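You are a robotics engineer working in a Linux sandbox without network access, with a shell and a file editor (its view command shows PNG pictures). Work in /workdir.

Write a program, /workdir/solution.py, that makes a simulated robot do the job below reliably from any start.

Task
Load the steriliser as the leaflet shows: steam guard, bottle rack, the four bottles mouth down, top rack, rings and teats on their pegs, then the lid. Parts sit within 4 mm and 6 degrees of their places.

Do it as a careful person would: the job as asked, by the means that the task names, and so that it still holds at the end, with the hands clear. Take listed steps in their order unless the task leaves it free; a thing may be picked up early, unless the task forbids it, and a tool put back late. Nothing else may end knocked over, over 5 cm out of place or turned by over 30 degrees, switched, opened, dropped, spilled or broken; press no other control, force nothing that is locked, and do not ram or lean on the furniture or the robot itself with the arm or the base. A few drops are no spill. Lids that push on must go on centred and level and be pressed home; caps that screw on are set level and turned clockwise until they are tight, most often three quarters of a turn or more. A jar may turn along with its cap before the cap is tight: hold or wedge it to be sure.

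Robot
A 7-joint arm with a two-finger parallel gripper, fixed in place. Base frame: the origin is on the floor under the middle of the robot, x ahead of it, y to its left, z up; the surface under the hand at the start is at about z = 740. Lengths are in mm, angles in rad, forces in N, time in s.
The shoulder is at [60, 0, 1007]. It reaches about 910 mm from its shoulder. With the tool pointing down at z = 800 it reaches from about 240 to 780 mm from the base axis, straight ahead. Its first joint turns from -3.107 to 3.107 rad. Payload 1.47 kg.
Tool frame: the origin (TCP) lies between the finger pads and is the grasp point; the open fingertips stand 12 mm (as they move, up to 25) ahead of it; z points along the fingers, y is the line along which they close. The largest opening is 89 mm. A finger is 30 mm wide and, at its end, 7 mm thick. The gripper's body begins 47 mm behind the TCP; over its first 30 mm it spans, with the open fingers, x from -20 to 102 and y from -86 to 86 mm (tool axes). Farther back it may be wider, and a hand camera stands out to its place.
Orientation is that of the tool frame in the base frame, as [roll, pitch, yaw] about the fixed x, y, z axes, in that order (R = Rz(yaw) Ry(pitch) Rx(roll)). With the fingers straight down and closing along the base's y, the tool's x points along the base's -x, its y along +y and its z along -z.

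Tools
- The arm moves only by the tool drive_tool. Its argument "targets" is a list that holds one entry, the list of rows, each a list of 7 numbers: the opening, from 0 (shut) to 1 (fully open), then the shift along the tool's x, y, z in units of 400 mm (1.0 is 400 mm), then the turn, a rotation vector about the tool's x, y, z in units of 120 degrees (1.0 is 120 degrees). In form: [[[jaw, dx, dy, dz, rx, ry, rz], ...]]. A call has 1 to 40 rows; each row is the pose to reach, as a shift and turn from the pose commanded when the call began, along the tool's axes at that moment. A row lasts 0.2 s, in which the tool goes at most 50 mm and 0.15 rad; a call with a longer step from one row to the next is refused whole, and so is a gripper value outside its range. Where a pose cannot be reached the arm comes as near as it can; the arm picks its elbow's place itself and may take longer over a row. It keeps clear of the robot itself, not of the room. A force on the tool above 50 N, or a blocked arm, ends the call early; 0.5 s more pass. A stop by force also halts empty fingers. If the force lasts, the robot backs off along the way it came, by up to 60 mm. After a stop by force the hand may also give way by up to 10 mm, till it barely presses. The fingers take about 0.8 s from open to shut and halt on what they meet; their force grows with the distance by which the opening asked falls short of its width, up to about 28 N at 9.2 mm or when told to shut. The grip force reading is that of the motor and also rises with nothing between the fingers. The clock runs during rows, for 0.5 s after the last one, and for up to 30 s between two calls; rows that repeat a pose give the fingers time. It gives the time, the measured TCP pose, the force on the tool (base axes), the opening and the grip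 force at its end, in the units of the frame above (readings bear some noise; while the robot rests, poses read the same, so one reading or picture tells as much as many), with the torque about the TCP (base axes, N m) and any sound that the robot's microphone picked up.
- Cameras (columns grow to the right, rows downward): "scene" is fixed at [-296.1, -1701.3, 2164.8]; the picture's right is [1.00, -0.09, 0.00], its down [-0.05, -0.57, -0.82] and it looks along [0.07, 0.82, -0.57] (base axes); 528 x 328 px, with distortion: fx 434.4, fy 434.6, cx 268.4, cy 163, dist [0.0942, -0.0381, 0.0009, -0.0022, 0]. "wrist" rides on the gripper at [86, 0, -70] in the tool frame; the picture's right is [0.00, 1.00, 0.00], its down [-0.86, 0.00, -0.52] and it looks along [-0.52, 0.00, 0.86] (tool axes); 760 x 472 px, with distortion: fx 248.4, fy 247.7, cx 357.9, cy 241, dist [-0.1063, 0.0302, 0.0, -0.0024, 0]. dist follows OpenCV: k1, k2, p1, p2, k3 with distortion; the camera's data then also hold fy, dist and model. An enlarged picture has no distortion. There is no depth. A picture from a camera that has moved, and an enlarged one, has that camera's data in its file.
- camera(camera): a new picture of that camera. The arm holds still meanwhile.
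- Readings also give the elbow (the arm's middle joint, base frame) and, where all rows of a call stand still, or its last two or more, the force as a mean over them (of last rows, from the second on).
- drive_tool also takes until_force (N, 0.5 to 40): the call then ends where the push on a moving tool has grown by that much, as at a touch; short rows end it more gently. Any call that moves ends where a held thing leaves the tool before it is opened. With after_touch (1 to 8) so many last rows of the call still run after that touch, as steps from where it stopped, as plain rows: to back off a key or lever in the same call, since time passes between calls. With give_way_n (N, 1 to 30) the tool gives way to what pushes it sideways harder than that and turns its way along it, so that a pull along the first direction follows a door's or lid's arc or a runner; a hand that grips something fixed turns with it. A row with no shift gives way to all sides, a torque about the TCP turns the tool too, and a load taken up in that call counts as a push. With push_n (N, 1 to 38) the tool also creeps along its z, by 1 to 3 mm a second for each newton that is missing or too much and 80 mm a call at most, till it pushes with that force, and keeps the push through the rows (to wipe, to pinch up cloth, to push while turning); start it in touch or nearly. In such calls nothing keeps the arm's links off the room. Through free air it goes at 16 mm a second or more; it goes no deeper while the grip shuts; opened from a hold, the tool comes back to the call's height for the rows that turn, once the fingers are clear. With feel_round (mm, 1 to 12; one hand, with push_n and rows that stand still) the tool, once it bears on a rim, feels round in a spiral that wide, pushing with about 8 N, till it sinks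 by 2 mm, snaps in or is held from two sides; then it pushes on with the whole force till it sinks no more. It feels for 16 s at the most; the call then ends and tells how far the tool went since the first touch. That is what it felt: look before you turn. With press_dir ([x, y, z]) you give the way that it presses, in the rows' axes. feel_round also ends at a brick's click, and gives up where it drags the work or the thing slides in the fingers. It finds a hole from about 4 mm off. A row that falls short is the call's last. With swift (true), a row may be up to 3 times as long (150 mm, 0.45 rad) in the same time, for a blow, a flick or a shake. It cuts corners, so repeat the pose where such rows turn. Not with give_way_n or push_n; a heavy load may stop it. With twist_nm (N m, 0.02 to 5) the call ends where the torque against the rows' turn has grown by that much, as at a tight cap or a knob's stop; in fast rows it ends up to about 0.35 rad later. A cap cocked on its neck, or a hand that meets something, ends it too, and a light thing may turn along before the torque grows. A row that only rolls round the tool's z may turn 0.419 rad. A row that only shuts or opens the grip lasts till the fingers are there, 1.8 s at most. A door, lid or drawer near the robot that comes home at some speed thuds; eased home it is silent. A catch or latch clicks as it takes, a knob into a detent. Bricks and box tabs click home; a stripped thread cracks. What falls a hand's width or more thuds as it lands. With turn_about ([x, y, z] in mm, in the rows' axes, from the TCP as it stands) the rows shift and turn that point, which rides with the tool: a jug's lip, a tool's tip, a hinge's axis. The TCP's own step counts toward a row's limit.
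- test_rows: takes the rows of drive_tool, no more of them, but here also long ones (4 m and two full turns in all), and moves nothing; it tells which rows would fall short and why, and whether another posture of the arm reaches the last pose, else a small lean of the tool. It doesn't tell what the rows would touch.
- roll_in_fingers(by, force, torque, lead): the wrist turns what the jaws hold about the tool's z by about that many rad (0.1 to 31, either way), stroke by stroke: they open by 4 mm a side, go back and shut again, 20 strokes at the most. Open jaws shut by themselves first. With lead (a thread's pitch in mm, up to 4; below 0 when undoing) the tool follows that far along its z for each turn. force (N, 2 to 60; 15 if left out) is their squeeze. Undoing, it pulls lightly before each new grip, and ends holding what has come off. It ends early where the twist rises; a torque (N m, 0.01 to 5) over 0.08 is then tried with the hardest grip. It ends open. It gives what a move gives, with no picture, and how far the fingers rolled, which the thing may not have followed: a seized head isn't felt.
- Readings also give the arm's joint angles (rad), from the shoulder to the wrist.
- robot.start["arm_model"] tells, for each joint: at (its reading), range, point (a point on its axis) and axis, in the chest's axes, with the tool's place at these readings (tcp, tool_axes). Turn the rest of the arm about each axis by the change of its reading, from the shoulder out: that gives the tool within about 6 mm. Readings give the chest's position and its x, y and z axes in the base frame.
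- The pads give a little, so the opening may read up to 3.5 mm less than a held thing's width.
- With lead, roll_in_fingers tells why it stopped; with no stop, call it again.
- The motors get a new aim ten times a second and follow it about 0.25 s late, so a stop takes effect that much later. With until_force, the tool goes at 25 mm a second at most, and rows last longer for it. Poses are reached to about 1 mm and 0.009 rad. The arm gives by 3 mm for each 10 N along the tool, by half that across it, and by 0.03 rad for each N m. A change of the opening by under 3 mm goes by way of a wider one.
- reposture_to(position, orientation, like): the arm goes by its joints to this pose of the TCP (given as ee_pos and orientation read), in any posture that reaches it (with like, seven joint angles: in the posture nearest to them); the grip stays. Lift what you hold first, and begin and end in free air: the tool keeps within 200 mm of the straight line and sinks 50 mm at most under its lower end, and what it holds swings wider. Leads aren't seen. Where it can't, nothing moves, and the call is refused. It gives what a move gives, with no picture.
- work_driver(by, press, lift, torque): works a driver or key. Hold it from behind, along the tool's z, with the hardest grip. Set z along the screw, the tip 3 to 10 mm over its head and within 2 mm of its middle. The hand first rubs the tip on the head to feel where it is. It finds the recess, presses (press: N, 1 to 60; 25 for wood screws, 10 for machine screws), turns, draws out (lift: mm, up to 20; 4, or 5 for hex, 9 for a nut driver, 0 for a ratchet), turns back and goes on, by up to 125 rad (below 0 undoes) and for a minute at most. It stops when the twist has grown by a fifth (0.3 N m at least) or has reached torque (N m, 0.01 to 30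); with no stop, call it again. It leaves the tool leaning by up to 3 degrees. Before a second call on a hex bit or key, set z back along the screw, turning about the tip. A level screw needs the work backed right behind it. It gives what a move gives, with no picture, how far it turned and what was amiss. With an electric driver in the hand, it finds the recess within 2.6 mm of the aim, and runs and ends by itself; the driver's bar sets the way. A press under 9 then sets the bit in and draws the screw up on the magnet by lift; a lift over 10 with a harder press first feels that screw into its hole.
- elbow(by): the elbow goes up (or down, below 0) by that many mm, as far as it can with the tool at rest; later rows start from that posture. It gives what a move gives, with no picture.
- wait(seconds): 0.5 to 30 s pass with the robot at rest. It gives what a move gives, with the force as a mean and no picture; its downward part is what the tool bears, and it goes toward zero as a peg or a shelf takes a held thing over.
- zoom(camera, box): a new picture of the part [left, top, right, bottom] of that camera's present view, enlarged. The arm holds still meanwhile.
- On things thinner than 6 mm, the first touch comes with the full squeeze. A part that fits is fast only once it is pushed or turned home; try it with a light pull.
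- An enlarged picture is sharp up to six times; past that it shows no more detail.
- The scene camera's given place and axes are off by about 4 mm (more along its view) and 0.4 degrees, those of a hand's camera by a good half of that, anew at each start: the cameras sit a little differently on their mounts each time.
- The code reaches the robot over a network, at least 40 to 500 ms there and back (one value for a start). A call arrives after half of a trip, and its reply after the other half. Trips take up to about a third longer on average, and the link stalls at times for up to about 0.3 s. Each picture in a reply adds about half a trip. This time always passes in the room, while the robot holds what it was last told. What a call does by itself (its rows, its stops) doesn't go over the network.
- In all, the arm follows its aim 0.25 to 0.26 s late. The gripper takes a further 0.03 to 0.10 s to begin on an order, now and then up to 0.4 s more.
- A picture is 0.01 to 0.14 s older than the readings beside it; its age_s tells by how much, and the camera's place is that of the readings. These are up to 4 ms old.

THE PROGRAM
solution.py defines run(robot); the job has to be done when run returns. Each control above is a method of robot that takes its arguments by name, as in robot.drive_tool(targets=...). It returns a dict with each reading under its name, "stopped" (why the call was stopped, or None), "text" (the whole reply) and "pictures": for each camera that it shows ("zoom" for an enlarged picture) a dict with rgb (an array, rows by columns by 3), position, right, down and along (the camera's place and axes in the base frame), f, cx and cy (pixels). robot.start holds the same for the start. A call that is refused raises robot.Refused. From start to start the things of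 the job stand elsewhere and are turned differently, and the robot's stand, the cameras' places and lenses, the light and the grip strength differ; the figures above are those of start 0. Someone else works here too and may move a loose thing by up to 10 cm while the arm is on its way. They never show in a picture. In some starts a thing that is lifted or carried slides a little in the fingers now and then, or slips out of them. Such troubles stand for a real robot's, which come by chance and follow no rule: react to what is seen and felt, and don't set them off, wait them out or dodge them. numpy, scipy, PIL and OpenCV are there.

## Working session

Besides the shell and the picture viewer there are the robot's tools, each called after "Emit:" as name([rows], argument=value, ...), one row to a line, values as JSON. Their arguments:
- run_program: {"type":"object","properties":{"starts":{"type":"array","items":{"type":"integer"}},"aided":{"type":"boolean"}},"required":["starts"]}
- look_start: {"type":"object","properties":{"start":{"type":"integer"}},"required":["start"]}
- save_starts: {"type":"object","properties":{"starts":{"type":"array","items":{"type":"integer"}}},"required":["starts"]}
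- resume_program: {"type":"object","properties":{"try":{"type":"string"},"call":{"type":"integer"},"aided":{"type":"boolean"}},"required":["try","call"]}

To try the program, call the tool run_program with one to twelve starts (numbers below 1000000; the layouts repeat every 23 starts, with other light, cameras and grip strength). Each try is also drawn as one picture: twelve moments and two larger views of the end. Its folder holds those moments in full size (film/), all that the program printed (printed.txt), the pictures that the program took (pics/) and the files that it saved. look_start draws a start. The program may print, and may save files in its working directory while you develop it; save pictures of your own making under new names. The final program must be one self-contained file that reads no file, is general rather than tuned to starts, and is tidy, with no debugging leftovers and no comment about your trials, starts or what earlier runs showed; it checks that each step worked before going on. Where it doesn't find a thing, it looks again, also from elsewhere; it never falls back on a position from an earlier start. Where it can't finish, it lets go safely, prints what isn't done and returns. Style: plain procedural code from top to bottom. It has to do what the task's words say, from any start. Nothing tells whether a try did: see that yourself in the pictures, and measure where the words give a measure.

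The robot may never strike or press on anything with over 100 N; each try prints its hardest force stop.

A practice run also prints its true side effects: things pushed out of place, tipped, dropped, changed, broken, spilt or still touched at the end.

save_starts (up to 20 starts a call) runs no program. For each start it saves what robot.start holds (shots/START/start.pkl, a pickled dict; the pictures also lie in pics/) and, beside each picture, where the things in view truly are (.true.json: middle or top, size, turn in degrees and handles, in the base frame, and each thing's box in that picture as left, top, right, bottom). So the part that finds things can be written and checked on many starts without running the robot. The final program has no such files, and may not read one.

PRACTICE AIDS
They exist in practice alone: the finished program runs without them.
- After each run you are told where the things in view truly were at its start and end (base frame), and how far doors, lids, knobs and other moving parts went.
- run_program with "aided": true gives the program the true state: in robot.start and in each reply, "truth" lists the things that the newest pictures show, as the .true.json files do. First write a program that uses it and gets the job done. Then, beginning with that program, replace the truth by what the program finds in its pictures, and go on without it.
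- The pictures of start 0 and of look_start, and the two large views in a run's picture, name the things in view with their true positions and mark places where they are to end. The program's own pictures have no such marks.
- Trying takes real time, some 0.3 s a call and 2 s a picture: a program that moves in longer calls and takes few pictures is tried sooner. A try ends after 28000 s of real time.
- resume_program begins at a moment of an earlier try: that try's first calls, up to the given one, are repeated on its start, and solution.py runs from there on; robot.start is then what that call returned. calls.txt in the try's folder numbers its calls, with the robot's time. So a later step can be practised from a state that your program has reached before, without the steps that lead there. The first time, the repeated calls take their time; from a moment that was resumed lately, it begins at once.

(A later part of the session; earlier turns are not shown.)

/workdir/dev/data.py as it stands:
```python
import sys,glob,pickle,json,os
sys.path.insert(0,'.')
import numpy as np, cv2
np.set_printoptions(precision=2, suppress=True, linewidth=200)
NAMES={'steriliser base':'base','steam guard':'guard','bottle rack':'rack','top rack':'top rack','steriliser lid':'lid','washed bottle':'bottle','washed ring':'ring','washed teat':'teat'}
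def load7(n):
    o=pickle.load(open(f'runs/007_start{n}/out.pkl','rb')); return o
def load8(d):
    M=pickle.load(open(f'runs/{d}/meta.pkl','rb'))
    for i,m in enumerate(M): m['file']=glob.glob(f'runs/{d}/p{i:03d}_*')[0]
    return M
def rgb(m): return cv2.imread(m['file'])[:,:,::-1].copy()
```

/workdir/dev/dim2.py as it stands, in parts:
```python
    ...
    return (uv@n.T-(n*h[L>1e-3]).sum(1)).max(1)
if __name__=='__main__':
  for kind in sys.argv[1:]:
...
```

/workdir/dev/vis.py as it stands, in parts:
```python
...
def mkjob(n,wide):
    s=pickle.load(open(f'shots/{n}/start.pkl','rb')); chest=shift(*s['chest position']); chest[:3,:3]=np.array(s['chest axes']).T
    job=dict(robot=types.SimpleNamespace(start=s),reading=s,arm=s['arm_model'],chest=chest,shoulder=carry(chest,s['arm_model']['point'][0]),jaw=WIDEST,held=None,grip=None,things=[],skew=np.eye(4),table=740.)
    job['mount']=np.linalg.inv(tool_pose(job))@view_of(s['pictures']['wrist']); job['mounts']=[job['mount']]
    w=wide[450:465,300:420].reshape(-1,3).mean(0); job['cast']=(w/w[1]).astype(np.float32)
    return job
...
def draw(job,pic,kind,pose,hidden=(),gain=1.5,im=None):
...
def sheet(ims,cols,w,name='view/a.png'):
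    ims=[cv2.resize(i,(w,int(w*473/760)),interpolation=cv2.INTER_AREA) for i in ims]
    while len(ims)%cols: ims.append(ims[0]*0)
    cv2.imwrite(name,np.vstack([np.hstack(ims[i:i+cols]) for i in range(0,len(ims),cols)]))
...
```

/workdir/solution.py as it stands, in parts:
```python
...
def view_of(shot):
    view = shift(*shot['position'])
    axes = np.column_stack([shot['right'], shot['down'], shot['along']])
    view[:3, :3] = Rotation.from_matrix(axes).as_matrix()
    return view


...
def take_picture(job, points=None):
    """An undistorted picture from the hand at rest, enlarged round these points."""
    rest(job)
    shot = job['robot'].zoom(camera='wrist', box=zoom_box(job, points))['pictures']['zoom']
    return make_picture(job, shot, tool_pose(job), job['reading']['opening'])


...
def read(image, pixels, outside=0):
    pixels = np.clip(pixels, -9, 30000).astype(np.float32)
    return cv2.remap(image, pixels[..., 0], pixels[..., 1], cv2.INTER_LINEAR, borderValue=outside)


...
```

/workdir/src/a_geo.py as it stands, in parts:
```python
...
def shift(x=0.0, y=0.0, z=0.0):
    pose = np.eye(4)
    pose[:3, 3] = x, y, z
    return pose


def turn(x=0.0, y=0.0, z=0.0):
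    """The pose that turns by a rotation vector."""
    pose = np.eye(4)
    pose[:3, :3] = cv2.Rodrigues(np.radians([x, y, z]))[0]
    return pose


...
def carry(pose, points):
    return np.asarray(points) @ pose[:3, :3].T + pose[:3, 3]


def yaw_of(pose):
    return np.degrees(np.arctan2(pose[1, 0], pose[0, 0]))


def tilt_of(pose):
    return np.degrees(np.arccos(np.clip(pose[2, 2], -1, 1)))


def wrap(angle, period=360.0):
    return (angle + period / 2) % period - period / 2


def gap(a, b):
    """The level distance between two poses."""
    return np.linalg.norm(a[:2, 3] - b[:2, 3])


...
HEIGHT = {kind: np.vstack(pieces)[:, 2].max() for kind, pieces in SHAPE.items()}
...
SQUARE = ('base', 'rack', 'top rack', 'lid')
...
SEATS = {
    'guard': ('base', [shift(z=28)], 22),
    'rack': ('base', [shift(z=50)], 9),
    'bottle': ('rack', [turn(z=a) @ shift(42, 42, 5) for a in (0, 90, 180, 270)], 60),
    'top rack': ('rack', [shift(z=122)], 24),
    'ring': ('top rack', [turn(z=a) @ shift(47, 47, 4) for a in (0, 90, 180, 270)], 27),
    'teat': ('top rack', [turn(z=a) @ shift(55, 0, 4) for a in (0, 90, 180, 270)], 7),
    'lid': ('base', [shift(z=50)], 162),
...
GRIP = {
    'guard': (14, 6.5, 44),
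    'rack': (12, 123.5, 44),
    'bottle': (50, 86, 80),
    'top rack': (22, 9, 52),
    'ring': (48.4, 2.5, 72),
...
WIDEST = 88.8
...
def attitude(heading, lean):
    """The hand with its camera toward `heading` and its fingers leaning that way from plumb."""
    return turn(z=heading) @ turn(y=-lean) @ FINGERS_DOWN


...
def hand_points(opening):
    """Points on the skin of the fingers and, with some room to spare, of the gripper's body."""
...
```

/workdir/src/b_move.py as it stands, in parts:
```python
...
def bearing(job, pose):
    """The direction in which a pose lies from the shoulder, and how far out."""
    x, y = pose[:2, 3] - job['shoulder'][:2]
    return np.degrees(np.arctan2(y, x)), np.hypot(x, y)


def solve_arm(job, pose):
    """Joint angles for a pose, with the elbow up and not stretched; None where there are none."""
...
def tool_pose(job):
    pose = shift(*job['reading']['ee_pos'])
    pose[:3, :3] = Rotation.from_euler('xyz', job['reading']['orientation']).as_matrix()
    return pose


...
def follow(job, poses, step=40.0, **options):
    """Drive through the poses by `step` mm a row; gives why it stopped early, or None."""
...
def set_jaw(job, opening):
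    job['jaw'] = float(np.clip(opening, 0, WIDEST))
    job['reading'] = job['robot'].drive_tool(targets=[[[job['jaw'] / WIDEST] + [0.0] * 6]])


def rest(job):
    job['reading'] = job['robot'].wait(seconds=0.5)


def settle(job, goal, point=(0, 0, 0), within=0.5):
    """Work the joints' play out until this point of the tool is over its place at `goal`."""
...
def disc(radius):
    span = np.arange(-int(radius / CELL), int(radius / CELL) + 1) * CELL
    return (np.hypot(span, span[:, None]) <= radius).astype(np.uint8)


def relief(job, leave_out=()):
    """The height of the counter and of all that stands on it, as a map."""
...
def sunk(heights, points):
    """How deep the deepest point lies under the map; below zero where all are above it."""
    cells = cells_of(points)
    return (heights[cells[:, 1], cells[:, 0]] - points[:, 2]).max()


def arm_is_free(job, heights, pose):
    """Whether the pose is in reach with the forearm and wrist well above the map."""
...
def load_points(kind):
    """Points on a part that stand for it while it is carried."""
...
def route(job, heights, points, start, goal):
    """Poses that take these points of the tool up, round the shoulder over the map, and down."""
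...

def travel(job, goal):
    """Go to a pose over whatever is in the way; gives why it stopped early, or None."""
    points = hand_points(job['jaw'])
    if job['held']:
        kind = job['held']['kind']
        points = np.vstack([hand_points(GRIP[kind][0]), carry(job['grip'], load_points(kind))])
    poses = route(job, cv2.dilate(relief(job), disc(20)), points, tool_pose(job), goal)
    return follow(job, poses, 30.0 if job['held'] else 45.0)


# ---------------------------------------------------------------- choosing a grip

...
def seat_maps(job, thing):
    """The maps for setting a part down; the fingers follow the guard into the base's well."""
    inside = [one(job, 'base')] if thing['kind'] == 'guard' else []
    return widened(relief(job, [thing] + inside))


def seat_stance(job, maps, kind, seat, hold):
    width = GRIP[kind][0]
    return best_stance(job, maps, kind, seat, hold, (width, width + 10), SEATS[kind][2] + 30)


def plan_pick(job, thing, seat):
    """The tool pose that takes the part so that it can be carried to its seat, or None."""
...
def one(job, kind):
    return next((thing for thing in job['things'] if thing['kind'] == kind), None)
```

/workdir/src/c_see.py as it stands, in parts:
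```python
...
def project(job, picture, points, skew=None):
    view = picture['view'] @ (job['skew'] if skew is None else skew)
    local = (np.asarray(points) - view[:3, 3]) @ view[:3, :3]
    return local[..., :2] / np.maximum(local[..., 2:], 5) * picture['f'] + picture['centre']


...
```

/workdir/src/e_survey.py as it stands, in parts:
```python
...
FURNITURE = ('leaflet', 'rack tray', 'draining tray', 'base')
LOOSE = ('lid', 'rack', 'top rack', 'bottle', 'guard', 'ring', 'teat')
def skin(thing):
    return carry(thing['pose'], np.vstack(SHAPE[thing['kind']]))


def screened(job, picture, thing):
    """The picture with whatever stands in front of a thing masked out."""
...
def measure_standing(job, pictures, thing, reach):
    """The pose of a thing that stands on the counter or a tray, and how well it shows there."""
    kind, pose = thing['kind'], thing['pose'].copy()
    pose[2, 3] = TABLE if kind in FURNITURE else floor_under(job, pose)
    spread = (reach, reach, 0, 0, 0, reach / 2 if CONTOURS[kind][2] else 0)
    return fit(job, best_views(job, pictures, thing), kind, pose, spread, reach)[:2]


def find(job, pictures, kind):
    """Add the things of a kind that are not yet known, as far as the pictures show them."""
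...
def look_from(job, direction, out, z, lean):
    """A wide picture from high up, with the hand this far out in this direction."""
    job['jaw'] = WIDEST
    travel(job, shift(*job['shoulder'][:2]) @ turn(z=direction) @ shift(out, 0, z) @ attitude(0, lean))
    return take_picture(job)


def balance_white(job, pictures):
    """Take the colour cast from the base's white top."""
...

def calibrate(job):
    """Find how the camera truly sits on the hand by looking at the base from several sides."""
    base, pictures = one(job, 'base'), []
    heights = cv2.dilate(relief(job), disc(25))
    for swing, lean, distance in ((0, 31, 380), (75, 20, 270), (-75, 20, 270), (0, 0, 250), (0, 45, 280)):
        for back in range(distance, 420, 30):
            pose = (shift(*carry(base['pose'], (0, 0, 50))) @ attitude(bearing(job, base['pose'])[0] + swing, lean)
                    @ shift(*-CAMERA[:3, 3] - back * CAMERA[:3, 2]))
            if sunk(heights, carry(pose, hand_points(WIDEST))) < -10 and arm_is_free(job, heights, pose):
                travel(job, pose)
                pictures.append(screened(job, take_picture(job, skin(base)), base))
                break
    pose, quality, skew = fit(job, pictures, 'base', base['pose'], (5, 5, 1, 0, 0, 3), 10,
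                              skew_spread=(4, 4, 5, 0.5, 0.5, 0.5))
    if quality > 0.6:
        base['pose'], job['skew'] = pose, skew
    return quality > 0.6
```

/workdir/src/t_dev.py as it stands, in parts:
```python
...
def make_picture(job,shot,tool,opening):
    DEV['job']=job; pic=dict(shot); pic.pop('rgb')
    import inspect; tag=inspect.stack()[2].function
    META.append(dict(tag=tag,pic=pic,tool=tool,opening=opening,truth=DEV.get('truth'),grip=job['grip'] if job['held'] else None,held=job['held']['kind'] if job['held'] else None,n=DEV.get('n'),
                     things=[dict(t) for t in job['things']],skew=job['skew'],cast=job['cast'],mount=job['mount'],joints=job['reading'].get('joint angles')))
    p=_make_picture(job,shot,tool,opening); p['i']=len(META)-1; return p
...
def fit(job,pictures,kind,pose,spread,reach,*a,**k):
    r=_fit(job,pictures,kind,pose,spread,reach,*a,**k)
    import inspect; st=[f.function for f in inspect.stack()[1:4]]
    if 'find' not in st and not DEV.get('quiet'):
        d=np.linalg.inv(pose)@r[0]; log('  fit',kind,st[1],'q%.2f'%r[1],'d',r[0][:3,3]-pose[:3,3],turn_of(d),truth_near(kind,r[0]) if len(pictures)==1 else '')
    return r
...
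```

```bash
cd /workdir && python - <<'EOF'
p='src/e_survey.py'; s=open(p).read()
s=s.replace('''def calibrate(job):''','''def move_thing(job, thing, pose):
    """Note where a thing is; what is loaded goes along with the base."""
    for other in job['things']:
        if thing['kind'] == 'base' and other['seat'] is not None:
            other['pose'] = pose @ np.linalg.inv(thing['pose']) @ other['pose']
    thing['pose'] = pose


def forget(job, thing):
    job['things'] = [other for other in job['things'] if other is not thing]


def loose(job, kind):
    return [thing for thing in job['things'] if thing['kind'] == kind and thing['seat'] is None]


def review(job, pictures, kinds):
    """Keep the things of these kinds that still show where they were, and find the others."""
    for kind in kinds:
        gone = []
        for thing in loose(job, kind):
            pose, quality = measure_standing(job, pictures, thing, 8)
            if quality > 0.5:
                move_thing(job, thing, pose)
            else:
                gone.append(thing)
                forget(job, thing)
        find(job, pictures, kind)
        if gone and kind in FURNITURE:
            found = one(job, kind) or gone[0]
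            turned = wrap(yaw_of(found['pose']) - yaw_of(gone[0]['pose']))
            forget(job, found)
            job['things'].append(gone[0])
            move_thing(job, gone[0], found['pose'] @ turn(z=wrap(turned, 90) - turned if kind == 'base' else 0))


def take_stock(job):
    """Look over the whole counter, from other places each time, and note where everything is."""
    job['rounds'] += 1
    swing = wrap(13 * (job['rounds'] - 1), 32)
    pictures = [look_from(job, direction + swing, 330, 1150, 33) for direction in (-45, -10, 25, 60, 90)]
    review(job, pictures, FURNITURE)
    if not one(job, 'base'):
        return
    if job['rounds'] == 1:
        balance_white(job, pictures)
    directions = [bearing(job, thing['pose'])[0] for thing in job['things'] if thing['kind'] in FURNITURE[1:]]
    for direction in sorted([*directions, min(directions) - 18], reverse=True):
        pictures.append(look_from(job, direction - abs(swing) / 2, 620, 1130, 30))
    if not job['calibrated']:
        review(job, pictures, LOOSE[:4])
        job['calibrated'] = calibrate(job)
    review(job, pictures, FURNITURE[:3] + LOOSE)


def calibrate(job):''')
open(p,'w').write(s)
p='src/a_geo.py'; s=open(p).read()
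s=s.replace("shift(47, 47, 4) for a in (0, 90, 180, 270)]","shift(47, 47, 4) for a in (0, 180, 90, 270)]").replace("shift(55, 0, 4) for a in (0, 90, 180, 270)]","shift(55, 0, 4) for a in (0, 180, 90, 270)]")
open(p,'w').write(s)
p='src/b_move.py'; s=open(p).read()
old=s[s.index("def travel("):s.index("# ---------------------------------------------------------------- choosing a grip")]
new='''def moving_points(job):
    """Points on the hand and on what it holds."""
    if not job['held']:
        return hand_points(job['jaw'])
    kind = job['held']['kind']
    return np.vstack([hand_points(GRIP[kind][0]), carry(job['grip'], load_points(kind))])


def raised(job, pose):
    """A pose, lifted as far as the hand and its load need to stay clear of everything."""
    depth = sunk(cv2.dilate(relief(job), disc(20)), carry(pose, moving_points(job)))
    return shift(z=max(0, depth + 22)) @ pose


def travel(job, goal):
    """Go to a pose over whatever is in the way; gives why it stopped early, or None."""
    poses = route(job, cv2.dilate(relief(job), disc(20)), moving_points(job), tool_pose(job), goal)
    return follow(job, poses, 30.0 if job['held'] else 45.0)


'''
s=s.replace(old,new)
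open(p,'w').write(s)
EOF
cat > src/f_work.py <<'EOF'
# ---------------------------------------------------------------- handling the parts


def look_at(job, thing, spread, reach):
    """Measure a thing in an enlarged picture; gives its pose and how well it shows there."""
    picture = screened(job, take_picture(job, skin(thing)), thing)
    return fit(job, [picture], thing['kind'], thing['pose'], spread, reach)[:2]


def still_there(job, thing, reach):
    """Look at a standing thing again and note exactly where it is; False if it is gone."""
    spin = reach / 2 if thing['kind'] in SQUARE else 0
    pose, quality = look_at(job, thing, (reach, reach, 1, 0, 0, spin), reach)
    if quality > 0.45:
        move_thing(job, thing, pose)
    return quality > 0.45


def holding(job):
    """Whether the fingers stand as far apart as the held part is wide."""
    return abs(job['reading']['opening'] - GRIP[job['held']['kind']][0]) < 4


def measure_held(job):
    """See how the part sits in the fingers; False if it is not there."""
    thing, kind = job['held'], job['held']['kind']
    thing['pose'] = tool_pose(job) @ job['grip']
    picture = take_picture(job, skin(thing))
    spread = (4, 4, 4, 5, 5, 3) if kind in SQUARE else (4, 1, 4, 1, 6, 0)
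    pose, quality, _ = fit(job, [picture], kind, picture['tool'] @ job['grip'], spread, 8, pivot=GRIP[kind][1] + 8)
    if quality > 0.4:
        job['grip'] = np.linalg.inv(picture['tool']) @ pose
    return holding(job)


def let_go(job):
    """Open the fingers a little and draw them up clear of the part."""
    thing, (width, lowest, _) = job['held'], GRIP[job['held']['kind']]
    thing['pose'], job['held'] = tool_pose(job) @ job['grip'], None
    set_jaw(job, width + 9)
    follow(job, [shift(z=HEIGHT[thing['kind']] - lowest + 15) @ tool_pose(job)], 10)
    job['jaw'] = WIDEST
    follow(job, [shift(z=50) @ tool_pose(job)])


def take(job, thing, pose):
    """Grip a standing part from this tool pose and lift it; False if that fails."""
    kind, hold = thing['kind'], np.linalg.inv(thing['pose']) @ pose
    width, lowest, opening = GRIP[kind]
    over = shift(z=HEIGHT[kind] - lowest + 6)
    job['jaw'] = WIDEST
    if travel(job, shift(z=40) @ over @ pose) or not still_there(job, thing, 10):
        return False
    job['jaw'], pose = opening, thing['pose'] @ hold
    follow(job, [over @ pose])
    settle(job, over @ pose)
    if follow(job, [pose], 4, until_force=4) or not still_there(job, thing, 4):
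        follow(job, [over @ pose], 10)
        return False
    settle(job, thing['pose'] @ hold)
    set_jaw(job, 0)
    rest(job)
    job['held'], job['grip'] = thing, np.linalg.inv(tool_pose(job)) @ thing['pose']
    job['grip'][1, 3] = 0
    if holding(job) and not follow(job, [shift(z=25) @ tool_pose(job)], 10) and measure_held(job):
        return True
    let_go(job)
    return False


def lower(job, goal):
    """Let the held part down by feel; gives how far above its place it came to bear."""
    touch = tool_pose(job)[2, 3] - goal[2, 3] > 16 and follow(job, [shift(z=8) @ goal], 4, until_force=4)
    if not touch:
        follow(job, [shift(z=-3) @ goal], 1.5, until_force=4)
    return (tool_pose(job) @ job['grip'] - goal @ job['grip'])[2, 3]


def put(job, thing, seat):
    """Carry the held part to its seat and set it in; False if it does not get there."""
    kind, base = thing['kind'], one(job, 'base')
    bearer, entry = one(job, SEATS[kind][0]), SEATS[kind][2]
    for attempt in range(4):
        goal = seat_stance(job, seat_maps(job, thing), kind, bearer['pose'] @ seat, np.linalg.inv(job['grip']))[1]
        if goal is None:
            return False
        place = np.linalg.inv(bearer['pose']) @ goal @ job['grip']
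        asides = [(-40, 170), (-40, -170), (-110, 0)] if kind in SQUARE else [(0, 0)]
        views = [raised(job, shift(*carry(turn(z=yaw_of(goal)), (x, y, entry + 30))) @ goal) for x, y in asides]
        views = [view for view in views if arm_is_free(job, relief(job), view)] or [shift(z=entry + 30) @ goal]
        if travel(job, min(views, key=lambda view: gap(view, tool_pose(job)))) or not holding(job):
            return False
        if not still_there(job, base, 8):
            return False
        if bearer is not base:
            still_there(job, bearer, 3)
        if travel(job, shift(z=entry + 6) @ bearer['pose'] @ place @ np.linalg.inv(job['grip'])) or not measure_held(job):
            return False
        goal = bearer['pose'] @ place @ np.linalg.inv(job['grip'])
        follow(job, [shift(z=entry + 4) @ goal], 10)
        settle(job, shift(z=entry + 4) @ goal, job['grip'][:3, 3], 0.4)
        if lower(job, goal) < 2:
            return True
        follow(job, [shift(z=entry + 10) @ goal], 10)
        if not measure_held(job):
            return False
    return False


def check_seat(job, thing, seat):
    """Whether a part that was let go sits in its seat."""
    kind = thing['kind']
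    pose, quality = look_at(job, thing, (4, 4, 3, 3, 3, 2 if kind in SQUARE else 0), 6)
    miss = np.linalg.inv(one(job, SEATS[kind][0])['pose'] @ seat) @ pose
    if quality > 0.35:
        thing['pose'] = pose
    return quality > 0.35 and np.linalg.norm(miss[:3, 3]) < 4 and tilt_of(miss) < 6


def load(job, kind, seat):
    """Bring one part of a kind to this seat; False if the counter needs another look."""
    for thing in loose(job, kind):
        pose = plan_pick(job, thing, one(job, SEATS[kind][0])['pose'] @ seat)
        if pose is not None:
            break
    else:
        return False
    if not take(job, thing, pose):
        return False
    if not put(job, thing, seat):
        if holding(job):
            raise RuntimeError('still holding')
        let_go(job)
        return False
    let_go(job)
    check_seat(job, thing, seat)
    thing['seat'] = seat
    return True


def run(robot):
    start = robot.start
    chest = shift(*start['chest position'])
    chest[:3, :3] = np.array(start['chest axes']).T
    job = {'robot': robot, 'reading': start, 'arm': start['arm_model'], 'chest': chest,
           'shoulder': carry(chest, start['arm_model']['point'][0]), 'jaw': WIDEST, 'held': None,
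           'grip': None, 'things': [], 'skew': np.eye(4), 'cast': np.ones(3), 'rounds': 0, 'calibrated': False}
    job['mount'] = np.linalg.inv(tool_pose(job)) @ view_of(start['pictures']['wrist'])
    job['mounts'] = [job['mount']]
    follow(job, [shift(z=1130 - tool_pose(job)[2, 3]) @ tool_pose(job)])
    ready = shift(*job['shoulder'][:2]) @ shift(330, 0, 1150) @ attitude(0, 33)
    job['reading'] = robot.reposture_to(position=ready[:3, 3].tolist(), like=solve_arm(job, ready).tolist(),
                                        orientation=Rotation.from_matrix(ready[:3, :3]).as_euler('xyz').tolist())
    take_stock(job)
    for kind, (_, seats, _) in SEATS.items():
        for seat in seats:
            for attempt in range(4):
                if abs(job['reading']['joint angles'][2]) > 0.25:
                    job['reading'] = robot.elbow(by=100)
                if load(job, kind, seat):
                    break
                take_stock(job)
            else:
                print('Not done:', kind)
                return
EOF
cat > build.sh <<'EOF'
#!/bin/bash
# build.sh [dev]
cd /workdir; cat src/[a-h]_*.py > solution.py
[ "$1" = dev ] && cat src/t_dev.py >> solution.py
python -c "import ast;ast.parse(open('solution.py').read())"; wc -l solution.py
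EOF
chmod +x build.sh; ./build.sh dev
```

```text
1081 solution.py
```

Emit:
run_program(starts=[3,5,6,7], aided=true)

```text
start 3: the program ran to its end; ended at 861 s after 691 calls; force stops 0; side effects: none; picture: runs/010_start3/film.png
truly, at the start (base frame, mm): steriliser base middle [309.0, 330.0, 769.0], turned 33.0 degrees; steam guard middle [297.0, 563.0, 753.0], turned 171.0 degrees; bottle rack middle [128.0, 463.0, 817.0], turned -45.0 degrees; top rack middle [4.0, 588.0, 761.0], turned -45.0 degrees; steriliser lid middle [144.0, 709.0, 848.0], turned -45.0 degrees; washed bottle middle [544.0, 194.0, 800.0], turned -82.0 degrees; washed ring middle [509.0, 413.0, 750.0], turned 131.0 degrees; washed teat middle [429.0, 481.0, 758.0], turned -140.0 degrees; washed bottle middle [355.0, 93.0, 796.0], turned 72.0 degrees; washed ring middle [610.0, 69.0, 754.0], turned -67.0 degrees; washed bottle middle [678.0, 328.0, 796.0], turned -50.0 degrees; washed ring middle [676.0, -68.0, 750.0], turned -111.0 degrees; washed bottle middle [789.0, 191.0, 796.0], turned 44.0 degrees; washed ring middle [431.0, 40.0, 750.0], turned 124.0 degrees; washed teat middle [587.0, 423.0, 758.0], turned -57.0 degrees; rack tray middle [134.0, 594.0, 746.0], turned -45.0 degrees
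truly, at the end (base frame, mm): steriliser base middle [309.0, 330.0, 769.0], turned 33.0 degrees; bottle rack middle [310.0, 331.0, 863.0], turned -58.0 degrees; top rack middle [310.0, 330.0, 929.0], turned -147.0 degrees; steriliser lid middle [144.0, 709.0, 848.0], turned -45.0 degrees; washed ring middle [323.0, 396.0, 926.0], turned 62.0 degrees; washed bottle middle [298.0, 274.0, 851.0], turned 134.0 degrees; washed ring middle [245.0, 344.0, 926.0], turned 19.0 degrees; washed bottle middle [368.0, 319.0, 851.0], turned -89.0 degrees; washed ring middle [295.0, 266.0, 927.0], turned -108.0 degrees; washed ring middle [374.0, 316.0, 926.0], turned 145.0 degrees; yellow baby t-shirt middle [807.0, -224.0, 771.0]; folded yellow baby t-shirt middle [937.0, -60.0, 770.0], turned -44.0 degrees
Not done: teat

start 5: the program ran to its end; ended at 734 s after 619 calls; force stops 0; side effects: steam lid is still touched; picture: runs/010_start5/film.png
truly, at the start (base frame, mm): steriliser base middle [614.0, 236.0, 769.0], turned 176.0 degrees; steam guard middle [639.0, 460.0, 753.0], turned 8.0 degrees; bottle rack middle [418.0, 437.0, 817.0], turned -90.0 degrees; top rack middle [418.0, 613.0, 761.0], turned -90.0 degrees; steriliser lid middle [603.0, 600.0, 848.0], turned -90.0 degrees; washed bottle middle [688.0, 88.0, 796.0], turned -83.0 degrees; washed ring middle [476.0, -81.0, 754.0], turned 64.0 degrees; washed teat middle [596.0, -65.0, 762.0], turned -6.0 degrees; washed bottle middle [407.0, -203.0, 800.0], turned -12.0 degrees; washed ring middle [331.0, -40.0, 750.0], turned 0.0 degrees; washed teat middle [528.0, -192.0, 762.0], turned 115.0 degrees; washed bottle middle [327.0, 39.0, 796.0], turned -164.0 degrees; washed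 ring middle [682.0, -64.0, 750.0], turned 4.0 degrees; washed teat middle [434.0, -1.0, 762.0], turned 106.0 degrees; washed bottle middle [673.0, -268.0, 796.0], turned -94.0 degrees; washed ring middle [728.0, -159.0, 750.0], turned 13.0 degrees
truly, at the end (base frame, mm): steriliser base middle [614.0, 236.0, 769.0], turned 176.0 degrees; bottle rack middle [614.0, 237.0, 863.0], turned 176.0 degrees; top rack middle [614.0, 237.0, 929.0], turned 175.0 degrees; steriliser lid middle [503.0, 371.0, 1082.0], turned -94.0 degrees; washed bottle middle [569.0, 199.0, 851.0], turned -21.0 degrees; washed ring middle [570.0, 288.0, 926.0], turned 113.0 degrees; washed teat middle [610.0, 182.0, 934.0], turned 74.0 degrees; washed bottle middle [652.0, 191.0, 851.0], turned 1.0 degrees; washed ring middle [564.0, 195.0, 926.0], turned -36.0 degrees; washed teat middle [669.0, 233.0, 934.0], turned 153.0 degrees; washed bottle middle [576.0, 284.0, 851.0], turned 180.0 degrees; washed ring middle [665.0, 279.0, 926.0], turned 47.0 degrees; washed teat middle [620.0, 293.0, 934.0], turned 131.0 degrees; washed bottle middle [660.0, 277.0, 851.0], turned -33.0 degrees; washed ring middle [656.0, 187.0, 926.0], turned 62.0 degrees; washed teat middle [560.0, 241.0, 934.0], turned -148.0 degrees
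Traceback (most recent call last):
  File "solution.py", line 1078, in run
    try: _run(Spy(robot))
         ~~~~^^^^^^^^^^^^
  File "solution.py", line 1024, in run
    if load(job, kind, seat):
       ~~~~^^^^^^^^^^^^^^^^^
  File "solution.py", line 996, in load
    raise RuntimeError('still holding')
RuntimeError: still holding

start 6: the program ran to its end; ended at 422 s after 333 calls; force stops 0; side effects: steam ring0 is still touched; picture: runs/010_start6/film.png
truly, at the start (base frame, mm): steriliser base middle [379.0, 450.0, 769.0], turned -131.0 degrees; steam guard middle [303.0, 676.0, 753.0], turned 133.0 degrees; bottle rack middle [128.0, 534.0, 817.0], turned -45.0 degrees; top rack middle [4.0, 658.0, 761.0], turned -45.0 degrees; steriliser lid middle [144.0, 780.0, 848.0], turned -45.0 degrees; washed bottle middle [563.0, 494.0, 796.0], turned 51.0 degrees; washed ring middle [652.0, 367.0, 750.0], turned 85.0 degrees; washed bottle middle [296.0, 306.0, 796.0], turned 122.0 degrees; washed ring middle [658.0, 163.0, 754.0], turned -48.0 degrees; washed teat middle [419.0, 303.0, 762.0], turned -127.0 degrees; washed bottle middle [752.0, 145.0, 796.0], turned 166.0 degrees; washed ring middle [673.0, -6.0, 750.0], turned -65.0 degrees; washed teat middle [458.0, 264.0, 762.0], turned 174.0 degrees; washed bottle middle [800.0, 348.0, 796.0], turned 73.0 degrees; washed ring middle [541.0, 338.0, 754.0], turned -46.0 degrees; washed teat middle [487.0, 84.0, 758.0], turned -1.0 degrees
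truly, at the end (base frame, mm): steriliser base middle [379.0, 450.0, 769.0], turned -131.0 degrees; bottle rack middle [379.0, 451.0, 863.0], turned -41.0 degrees; top rack middle [379.0, 451.0, 929.0], turned 139.0 degrees; steriliser lid middle [144.0, 780.0, 848.0], turned -45.0 degrees; washed bottle middle [438.0, 457.0, 851.0], turned 59.0 degrees; washed ring middle [384.0, 382.0, 984.0], turned 128.0 degrees; washed teat middle [164.0, 360.0, 758.0], turned 131.0 degrees; washed bottle middle [383.0, 393.0, 851.0], turned -171.0 degrees; washed ring middle [658.0, 163.0, 754.0], turned -48.0 degrees; washed teat middle [419.0, 303.0, 762.0], turned -127.0 degrees; washed bottle middle [320.0, 447.0, 851.0], turned -169.0 degrees; washed ring middle [673.0, -6.0, 750.0], turned -65.0 degrees; washed ring middle [541.0, 338.0, 754.0], turned -46.0 degrees; draining tray middle [545.0, 233.0, 772.0], turned -45.0 degrees; steriliser leaflet middle [650.0, 608.0, 873.0], turned -45.0 degrees
Traceback (most recent call last):
  File "solution.py", line 1078, in run
    try: _run(Spy(robot))
         ~~~~^^^^^^^^^^^^
  File "solution.py", line 1024, in run
    if load(job, kind, seat):
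       ~~~~^^^^^^^^^^^^^^^^^
  File "solution.py", line 996, in load
    raise RuntimeError('still holding')
RuntimeError: still holding

start 7: the program ran to its end; ended at 464 s after 357 calls; force stops 0; side effects: steam ring1 is still touched; picture: runs/010_start7/film.png
truly, at the start (base frame, mm): steriliser base middle [346.0, 308.0, 769.0], turned 116.0 degrees; steam guard middle [274.0, 571.0, 753.0], turned -69.0 degrees; bottle rack middle [163.0, 428.0, 817.0], turned -45.0 degrees; top rack middle [39.0, 552.0, 761.0], turned -45.0 degrees; steriliser lid middle [179.0, 674.0, 848.0], turned -45.0 degrees; washed bottle middle [545.0, 221.0, 800.0], turned -101.0 degrees; washed ring middle [548.0, 428.0, 750.0], turned 9.0 degrees; washed teat middle [500.0, 148.0, 762.0], turned -118.0 degrees; washed bottle middle [618.0, 370.0, 796.0], turned 141.0 degrees; washed ring middle [687.0, 254.0, 750.0], turned 13.0 degrees; washed teat middle [539.0, -86.0, 758.0], turned 25.0 degrees; washed bottle middle [718.0, -35.0, 796.0], turned -138.0 degrees; washed ring middle [403.0, 73.0, 750.0], turned 108.0 degrees; washed bottle middle [857.0, 226.0, 796.0], turned 140.0 degrees; washed ring middle [478.0, -24.0, 750.0], turned 80.0 degrees; washed teat middle [612.0, 15.0, 762.0], turned -171.0 degrees
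truly, at the end (base frame, mm): steriliser base middle [346.0, 308.0, 769.0], turned 116.0 degrees; bottle rack middle [345.0, 308.0, 863.0], turned -64.0 degrees; top rack middle [345.0, 308.0, 929.0], turned -154.0 degrees; steriliser lid middle [179.0, 674.0, 848.0], turned -45.0 degrees; washed ring middle [548.0, 428.0, 750.0], turned 9.0 degrees; washed teat middle [500.0, 148.0, 762.0], turned -118.0 degrees; washed bottle middle [401.0, 288.0, 851.0], turned 83.0 degrees; washed ring middle [284.0, 328.0, 985.0], turned -45.0 degrees; washed bottle middle [326.0, 252.0, 851.0], turned -65.0 degrees; washed ring middle [403.0, 73.0, 750.0], turned 108.0 degrees; washed ring middle [407.0, 287.0, 926.0], turned 100.0 degrees; rack tray middle [170.0, 559.0, 746.0], turned -45.0 degrees; draining tray middle [580.0, 127.0, 772.0], turned -45.0 degrees
Traceback (most recent call last):
  File "solution.py", line 1078, in run
    try: _run(Spy(robot))
         ~~~~^^^^^^^^^^^^
  File "solution.py", line 1024, in run
    if load(job, kind, seat):
       ~~~~^^^^^^^^^^^^^^^^^
  File "solution.py", line 996, in load
    raise RuntimeError('still holding')
RuntimeError: still holding
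```

```bash
cd /workdir; cut -c1-150 runs/010_start5/log.txt | head -75; echo ...; tail -22 runs/010_start5/log.txt | cut -c1-150 | head -12
```

```text
   0 #2   p-1  > take_stock 
  45 #29  p8   > calibrate 
  80 #44  p13    fit base g q1.00 d [1.2 1.2 0. ] [ 0.   0.  -0.1] 
  80 #44  p13  < calibrate True F [0.2, -0.7, 0.2] op 88.7
  80 #44  p13    fit leaflet review q0.66 d [-0.3  1.9  0. ] [ 0.   0.  -0.2] 
  80 #44  p13    fit rack tray review q0.85 d [0.2 2.2 0. ] [ 0.   0.  -0.1] 
  80 #44  p13    fit draining tray review q0.86 d [1.7 0.9 0. ] [ 0.   0.  -0.1] 
  80 #44  p13    fit lid review q0.74 d [1.  1.5 0. ] [ 0.   0.  -0.1] 
  80 #44  p13    fit rack review q0.96 d [0.4 2.1 0. ] [ 0.   0.  -0.2] 
  80 #44  p13    fit top rack review q1.00 d [0.1 2.1 0. ] [ 0.   0.  -0.2] 
  80 #44  p13    fit bottle review q0.94 d [1.9 0.7 0. ] [0. 0. 0.] 
  80 #44  p13    fit bottle review q0.90 d [1.6 0.7 0. ] [0. 0. 0.] 
  80 #44  p13    fit bottle review q0.85 d [1.4 1.6 0. ] [0. 0. 0.] 
  80 #44  p13    fit bottle review q0.71 d [0.8 1.5 0. ] [0. 0. 0.] 
  80 #44  p13  < take_stock None F [0.2, -0.7, 0.2] op 88.7
  80 #44  p13  > take guard[639.1 460.8 744. ]
  94 #47  p14    fit guard still_there q1.00 d [-0.4 -0.6  0.3] [0. 0. 0.] true[ 0.4 -0.2 -0.8] tilt 0
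 102 #56  p15    fit guard still_there q1.00 d [-0.1  0.2 -0.2] [0. 0. 0.] true[ 0.5 -0.4 -0.6] tilt 0
 107 #61  p16    fit guard take q1.00 d [-0.2 -0.5 -0. ] [-0.6  0.1  0. ] true[0.1 0.2 0. ] tilt 0
 107 #61  p16  < take True F [0.3, 0.6, -0.3] op 13.8
 107 #61  p16  > put guard[638.5 460.4 767.1]
 114 #64  p17    fit base still_there q0.92 d [ 0.1 -0.2  0.1] [ 0.  0. -0.] true[0.3 0.  3.6] tilt 0
 117 #67  p18    fit guard put q1.00 d [-0.2 -0.1 -0.2] [ 0.2 -0.   0. ] true[ 0.1 -0.1  0.1] tilt 1
 122 #73  p18  > lower 
 126 #75  p18  < lower -0.3041126427885956 F [0.6, 0.7, 1.9] op 13.8
 126 #75  p18  < put True F [0.6, 0.7, 1.9] op 13.8
 126 #75  p18  > let_go 
 129 #78  p18  < let_go None F [-0.6, 0.2, 0.3] op 88.6
 129 #78  p18  > check_seat guard[613.4 236.9 767.9]
 130 #80  p19    fit guard check_seat q0.54 d [-0.1  0.3 -0.4] [0.1 0.7 0. ] true[-0.2 -0.3  0. ] tilt 0
 130 #80  p19  < check_seat True F [0.3, 0.6, -0.3] op 88.6
 131 #81  p19  > take rack[417.6 437.8 744. ]
 135 #84  p20    fit rack still_there q0.98 d [ 0.5 -0.6  0.1] [0.  0.  0.1] true[-0.2 -0.1  1.1] tilt 0
 144 #93  p21    fit rack still_there q0.99 d [-0.1  0.2  0.2] [0. 0. 0.] true[-0.1 -0.3  1. ] tilt 0
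 148 #98  p22    fit rack take q0.76 d [0.2 0.2 0.4] [-0.  -0.3 -0. ] true[-0.1 -0.7  0.9] tilt 0
 148 #98  p22  < take True F [-0.1, -0.2, -1.8] op 11.8
 148 #98  p22  > put rack[418.2 438.4 769.3]
 148 #99  p22  TEXT drive_tool 74.6, 1147.9] out of reach, approached as far as the arm can: row 17 (row 17: the arm is stretched; short by 14.0 mm an
 154 #101 p23    fit base still_there q1.00 d [-0.4  0.1 -0.2] [ 0.  0. -0.] true[ 0.7 -0.1  3.7] tilt 0
 158 #104 p24    fit rack put q0.96 d [ 0.1 -0.2 -0.1] [ 0.1  0.5 -0. ] true[-0.6  0.7  0.6] tilt 0
 160 #105 p24  > lower 
 162 #106 p24  < lower 0.5004486697574748 F [0.1, -0.3, 0.8] op 11.8
 162 #106 p24  < put True F [0.1, -0.3, 0.8] op 11.8
 162 #106 p24  > let_go 
 166 #109 p24  < let_go None F [0.4, -0.7, 0.0] op 89.1
 166 #109 p24  > check_seat rack[614.3 236.7 790.5]
 167 #111 p25    fit rack check_seat q0.95 d [0.4 0.4 0.4] [-0.1 -0.1  0.2] true[-0.9 -0.1  0.4] tilt 0
 167 #111 p25  < check_seat True F [-0.4, -0.2, 0.1] op 89.1
 167 #111 p25  > take bottle[ 407.2 -201.8  744. ]
 173 #114 p26    fit bottle still_there q0.95 d [-0.1 -1.1  0. ] [0. 0. 0.] true[-0.1 -0.1 -0. ] tilt 0
 180 #122 p27    fit bottle still_there q0.91 d [ 0.2 -0.2  0. ] [0. 0. 0.] true[-0.3  0.1 -0. ] tilt 0
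 186 #127 p28    fit bottle take q0.88 d [0.3 0.4 0.3] [0.2 0.1 0. ] true[-0.5  0.4  0.2] tilt 0
 186 #127 p28  < take True F [0.1, 0.6, -0.1] op 49.7
 186 #127 p28  > put bottle[ 406.2 -203.8  768.6]
 191 #130 p29    fit base still_there q0.99 d [0.1 0.2 0. ] [0.  0.  0.1] true[ 0.6 -0.3  3.7] tilt 0
 193 #132 p30    fit rack still_there q0.96 d [-0.1  0.1  0.1] [-0.   0.  -0.1] true[-0.8 -0.3  0.2] tilt 0
 195 #135 p31    fit bottle put q0.93 d [ 0.1  0.2 -0.1] [ 0.1 -0.2 -0. ] true[-0.6 -0.4  0.1] tilt 0
 200 #141 p31  > lower 
 205 #143 p31  < lower -0.6360378657470847 F [0.1, 0.1, 0.9] op 49.7
 205 #143 p31  < put True F [0.1, 0.1, 0.9] op 49.7
 205 #143 p31  > let_go 
 209 #146 p31  < let_go None F [0.4, -0.4, 0.0] op 88.7
 209 #146 p31  > check_seat bottle[652.6 191.4 795.3]
 210 #148 p32    fit bottle check_seat q0.95 d [ 0.  -0.3 -0.6] [-0.  -0.5  0. ] true[-0.2 -0.1  0.3] tilt 0
 210 #148 p32  < check_seat True F [-0.3, -0.4, -0.7] op 88.7
 210 #148 p32  > take bottle[ 673.1 -266.7  740. ]
 215 #151 p33    fit bottle still_there q0.87 d [ 0.4 -0.8  0.3] [0. 0. 0.] true[-0.5 -0.5 -0.3] tilt 0
 222 #157 p34    fit bottle still_there q0.80 d [-0.   0.1 -0.1] [0. 0. 0.] true[-0.5 -0.6 -0.2] tilt 0
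 232 #167 p35    fit bottle take q0.83 d [ 0.4 -0.1 -0.6] [ 0.1 -0.6 -0. ] true[-0.3  0.3  0.3] tilt 0
 232 #167 p35  < take True F [0.5, -0.3, -0.4] op 49.8
 232 #167 p35  > put bottle[ 674.1 -267.2  765.5]
 239 #170 p36    fit base still_there q1.00 d [-0.4 -0.1 -0.2] [ 0.  0. -0.] true[ 1.1 -0.2  3.9] tilt 0
 240 #172 p37    fit rack still_there q0.86 d [1.3 0.9 0.1] [0. 0. 0.] true[-1.7 -1.2  0.4] tilt 0
 242 #175 p38    fit bottle put q0.97 d [ 0.6 -0.3  0.2] [-0.4  0.2 -0. ] true[ 0.1 -0.1  0.5] tilt 1
 247 #181 p38  > lower 
...
 709 #597 p115 > check_seat teat[559.6 241.6 914.7]
 710 #599 p116   fit teat check_seat q1.00 d [ 0.2 -0.3  1.3] [ 0.   0.2 -0. ] true[ 50.2 -59.3  -0.1] tilt 0
 710 #599 p116 < check_seat True F [0.2, -0.4, 0.2] op 88.8
 710 #599 p116 > take lid[603.6 600.6 744. ]
 716 #602 p117   fit lid still_there q0.95 d [-0.9 -0.1  1.2] [ 0.   0.  -0.2] true[ 0.3 -0.5 -1.5] tilt 0
 724 #611 p118   fit lid still_there q0.98 d [ 0.2 -0.1 -0.2] [0.  0.  0.1] true[ 0.1 -0.5 -1.3] tilt 0
 729 #616 p119   fit lid take q0.99 d [ 0.3  1.1 -0.1] [ 0.4 -0.1  0.1] true[-0.7 -0.3 -1.3] tilt 0
 729 #616 p119 < take True F [0.4, -0.7, -2.7] op 30.5
 729 #616 p119 > put lid[603.1 599.8 770.7]
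 734 #619 p120   fit base still_there q0.00 d [0. 0. 0.] [ 0.  0. -0.] true[ 0.4 -0.2  4. ] tilt 0
 734 #619 p120 < put False F [-0.2, 0.6, -3.5] op 30.5
 734 #619 p120 Traceback (most recent call last):
```

```bash
cd /workdir && cat > dev/rv.py <<'EOF'
from vis import *
def loadrun(d):
    d=glob.glob('runs/'+d+'*')[0] if not os.path.isdir('runs/'+d) else 'runs/'+d
    M=pickle.load(open(d+'/meta.pkl','rb')); F=sorted(glob.glob(d+'/pics/*_zoom.png'),key=lambda f:int(os.path.basename(f).split('_')[0]))
    assert len(F)>=len(M),(len(F),len(M))
    s=pickle.load(open(d+'/start.pkl','rb'))
    for m,f in zip(M,F[len(F)-len(M):]): m['file']=f; m['start']=s
    return M
def jobat(M,i):
    m=M[i]; s=m['start']; chest=shift(*s['chest position']); chest[:3,:3]=np.array(s['chest axes']).T
    th=[dict(t) for t in m['things']]
    job=dict(robot=types.SimpleNamespace(start=s),reading=dict(ee_pos=m['tool'][:3,3],orientation=Rotation.from_matrix(m['tool'][:3,:3]).as_euler('xyz'),opening=m['opening']),arm=s['arm_model'],chest=chest,shoulder=carry(chest,s['arm_model']['point'][0]),jaw=m['opening'],held=None,grip=m['grip'],things=th,skew=m['skew'],cast=m['cast'],mount=m['mount'],mounts=[m['mount']]*(i+1))
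    if m['held']: job['held']=min([t for t in th if t['kind']==m['held'] and t['seat'] is None],key=lambda t:min(gap(t['pose'],x['tool']) for x in M[max(0,i-4):i+1] if x['held']))
    return job
def picat(job,M,i): m=M[i]; return make_picture(job,dict(m['pic'],rgb=rgb(m)),m['tool'],m['opening'])
def label(im,t): cv2.putText(im,str(t),(8,28),0,0.9,(0,255,255),2); return im
if __name__=='__main__':
    ims=[]
    for a in sys.argv[1:]:
        p=a.split(':'); M=loadrun(p[0])
        for i in p[1].split(','):
            i=int(i); job=jobat(M,i); pic=picat(job,M,i)
            if len(p)>2:
                T=[t for t in job['things'] if t['kind']==p[2]]
                if job['held'] and job['held']['kind']==p[2]: ims.append(label(draw(job,pic,p[2],pic['tool']@job['grip'],gain=1.3),i)); continue
                t=min(T,key=lambda t:np.linalg.norm(project(job,pic,t['pose'][:3,3])-[380,236])); ims.append(label(draw(job,screened(job,pic,t),p[2],t['pose'],gain=1.3),i))
            else: ims.append(label(np.clip(pic['rgb'][:,:,::-1]*1.3,0,255).astype(np.uint8).copy(),i))
    sheet(ims,min(3,len(ims)),600)
EOF
for n in 6 7; do grep -v '^ *File\|^  *[~a-z]' runs/010_start$n/log.txt | tail -8 | cut -c1-150; done; grep -n "False\|take_stock\|STOP\|TEXT" runs/010_start3/log.txt | cut -c1-200; tail -12 runs/010_start3/log.txt | cut -c1-150
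```

```text
 417 #330 p63    fit ring take q0.99 d [0.4 0.3 0.3] [ 0.3 -0.2 -0. ] true[-0.2 -0.3 -1.1] tilt 0
 417 #330 p63  < take True F [0.3, -0.4, -0.3] op 47.2
 417 #330 p63  > put ring[650.6 365.9 763.9]
 422 #333 p64    fit base still_there q0.00 d [0. 0. 0.] [ 0.  0. -0.] true[0.  0.4 4. ] tilt 0
 422 #333 p64  < put False F [-0.4, 0.5, 0.1] op 47.2
 422 #333 p64  Traceback (most recent call last):
RuntimeError: still holding

 458 #354 p70    fit ring take q1.00 d [0.4 0.1 0.3] [ 0.2 -0.4  0. ] true[-0.   0.  -1.4] tilt 0
 458 #354 p70  < take True F [1.3, 0.2, 0.0] op 47.8
 458 #354 p70  > put ring[685.8 253.9 765.6]
 464 #357 p71    fit base still_there q0.00 d [0. 0. 0.] [0. 0. 0.] true[-0.1 -0.6  3.7] tilt 0
 464 #357 p71  < put False F [-0.3, 0.0, 0.4] op 47.8
 464 #357 p71  Traceback (most recent call last):
RuntimeError: still holding

1:   0 #2   p-1  > take_stock 
15:  81 #44  p13  < take_stock None F [-0.2, 0.6, 0.4] op 88.7
252: 719 #583 p109 > take_stock 
262: 756 #610 p118 < take_stock None F [0.4, 0.4, 0.1] op 88.5
263: 756 #610 p118 > take_stock 
273: 792 #637 p127 < take_stock None F [-0.1, -0.1, -0.4] op 88.5
274: 792 #637 p127 > take_stock 
284: 826 #664 p136 < take_stock None F [0.2, -0.6, 0.3] op 88.5
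285: 826 #664 p136 > take_stock 
295: 860 #691 p145 < take_stock None F [0.3, -0.1, 0.6] op 88.5
 826 #664 p136 < take_stock None F [0.2, -0.6, 0.3] op 88.5
 826 #664 p136 > take_stock 
 846 #679 p141   fit leaflet review q1.00 d [-0.5  1.7  0. ] [ 0.   0.  -0.6] 
 846 #679 p141   fit rack tray review q0.89 d [0.5 0.8 0. ] [0.  0.  0.1] 
 846 #679 p141   fit draining tray review q0.93 d [0.3 0.5 0. ] [0. 0. 0.] 
 846 #679 p141   fit base review q0.92 d [1.6 1.9 0. ] [ 0.   0.  -0.9] 
 860 #691 p145   fit leaflet review q0.59 d [-0.1  1.2  0. ] [ 0.  0. -0.] 
 860 #691 p145   fit rack tray review q0.86 d [-0.3 -0.3  0. ] [ 0.  0. -0.] 
 860 #691 p145   fit draining tray review q0.93 d [0. 0. 0.] [ 0.  0. -0.] 
 860 #691 p145   fit lid review q0.75 d [0.1 0.4 0. ] [ 0.   0.  -0.1] 
 860 #691 p145   fit teat review q0.80 d [-0.1 -0.3  0. ] [0. 0. 0.] 
 860 #691 p145 < take_stock None F [0.3, -0.1, 0.6] op 88.5
```

```bash
cd /workdir && export OMP_NUM_THREADS=1 && python dev/rv.py 010_start5:120,37,23:base 010_start6:64:base 010_start7:71:base 010_start3:142; python - <<'EOF'
import sys; sys.path.insert(0,'dev')
from rv import *
M=loadrun('010_start3'); job=jobat(M,145)
for t in job['things']: print(t['kind'],t['pose'][:3,3],t['seat'] is not None)
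EOF
```

```text
leaflet [587.46 494.06 740.  ] False
rack tray [134.   595.91 740.  ] False
draining tray [544.61 163.75 740.  ] False
base [310.37 331.68 740.  ] False
lid [142.94 710.   744.  ] False
rack [310.28 333.02 790.83] True
top rack [310.99 332.06 912.01] True
bottle [323.31 391.56 794.7 ] True
bottle [253.81 347.91 794.48] True
bottle [298.28 276.38 794.59] True
bottle [369.57 320.65 795.08] True
guard [311.14 333.01 768.65] True
ring [375.77 316.57 916.61] True
ring [247.32 347.92 916.42] True
ring [326.01 397.54 916.42] True
ring [295.34 267.83 916.43] True
teat [340.23 285.83 916.26] True
teat [609.18 170.22 744.  ] False
teat [282.83 379.96 916.35] True
teat [357.16 361.18 915.84] True
```

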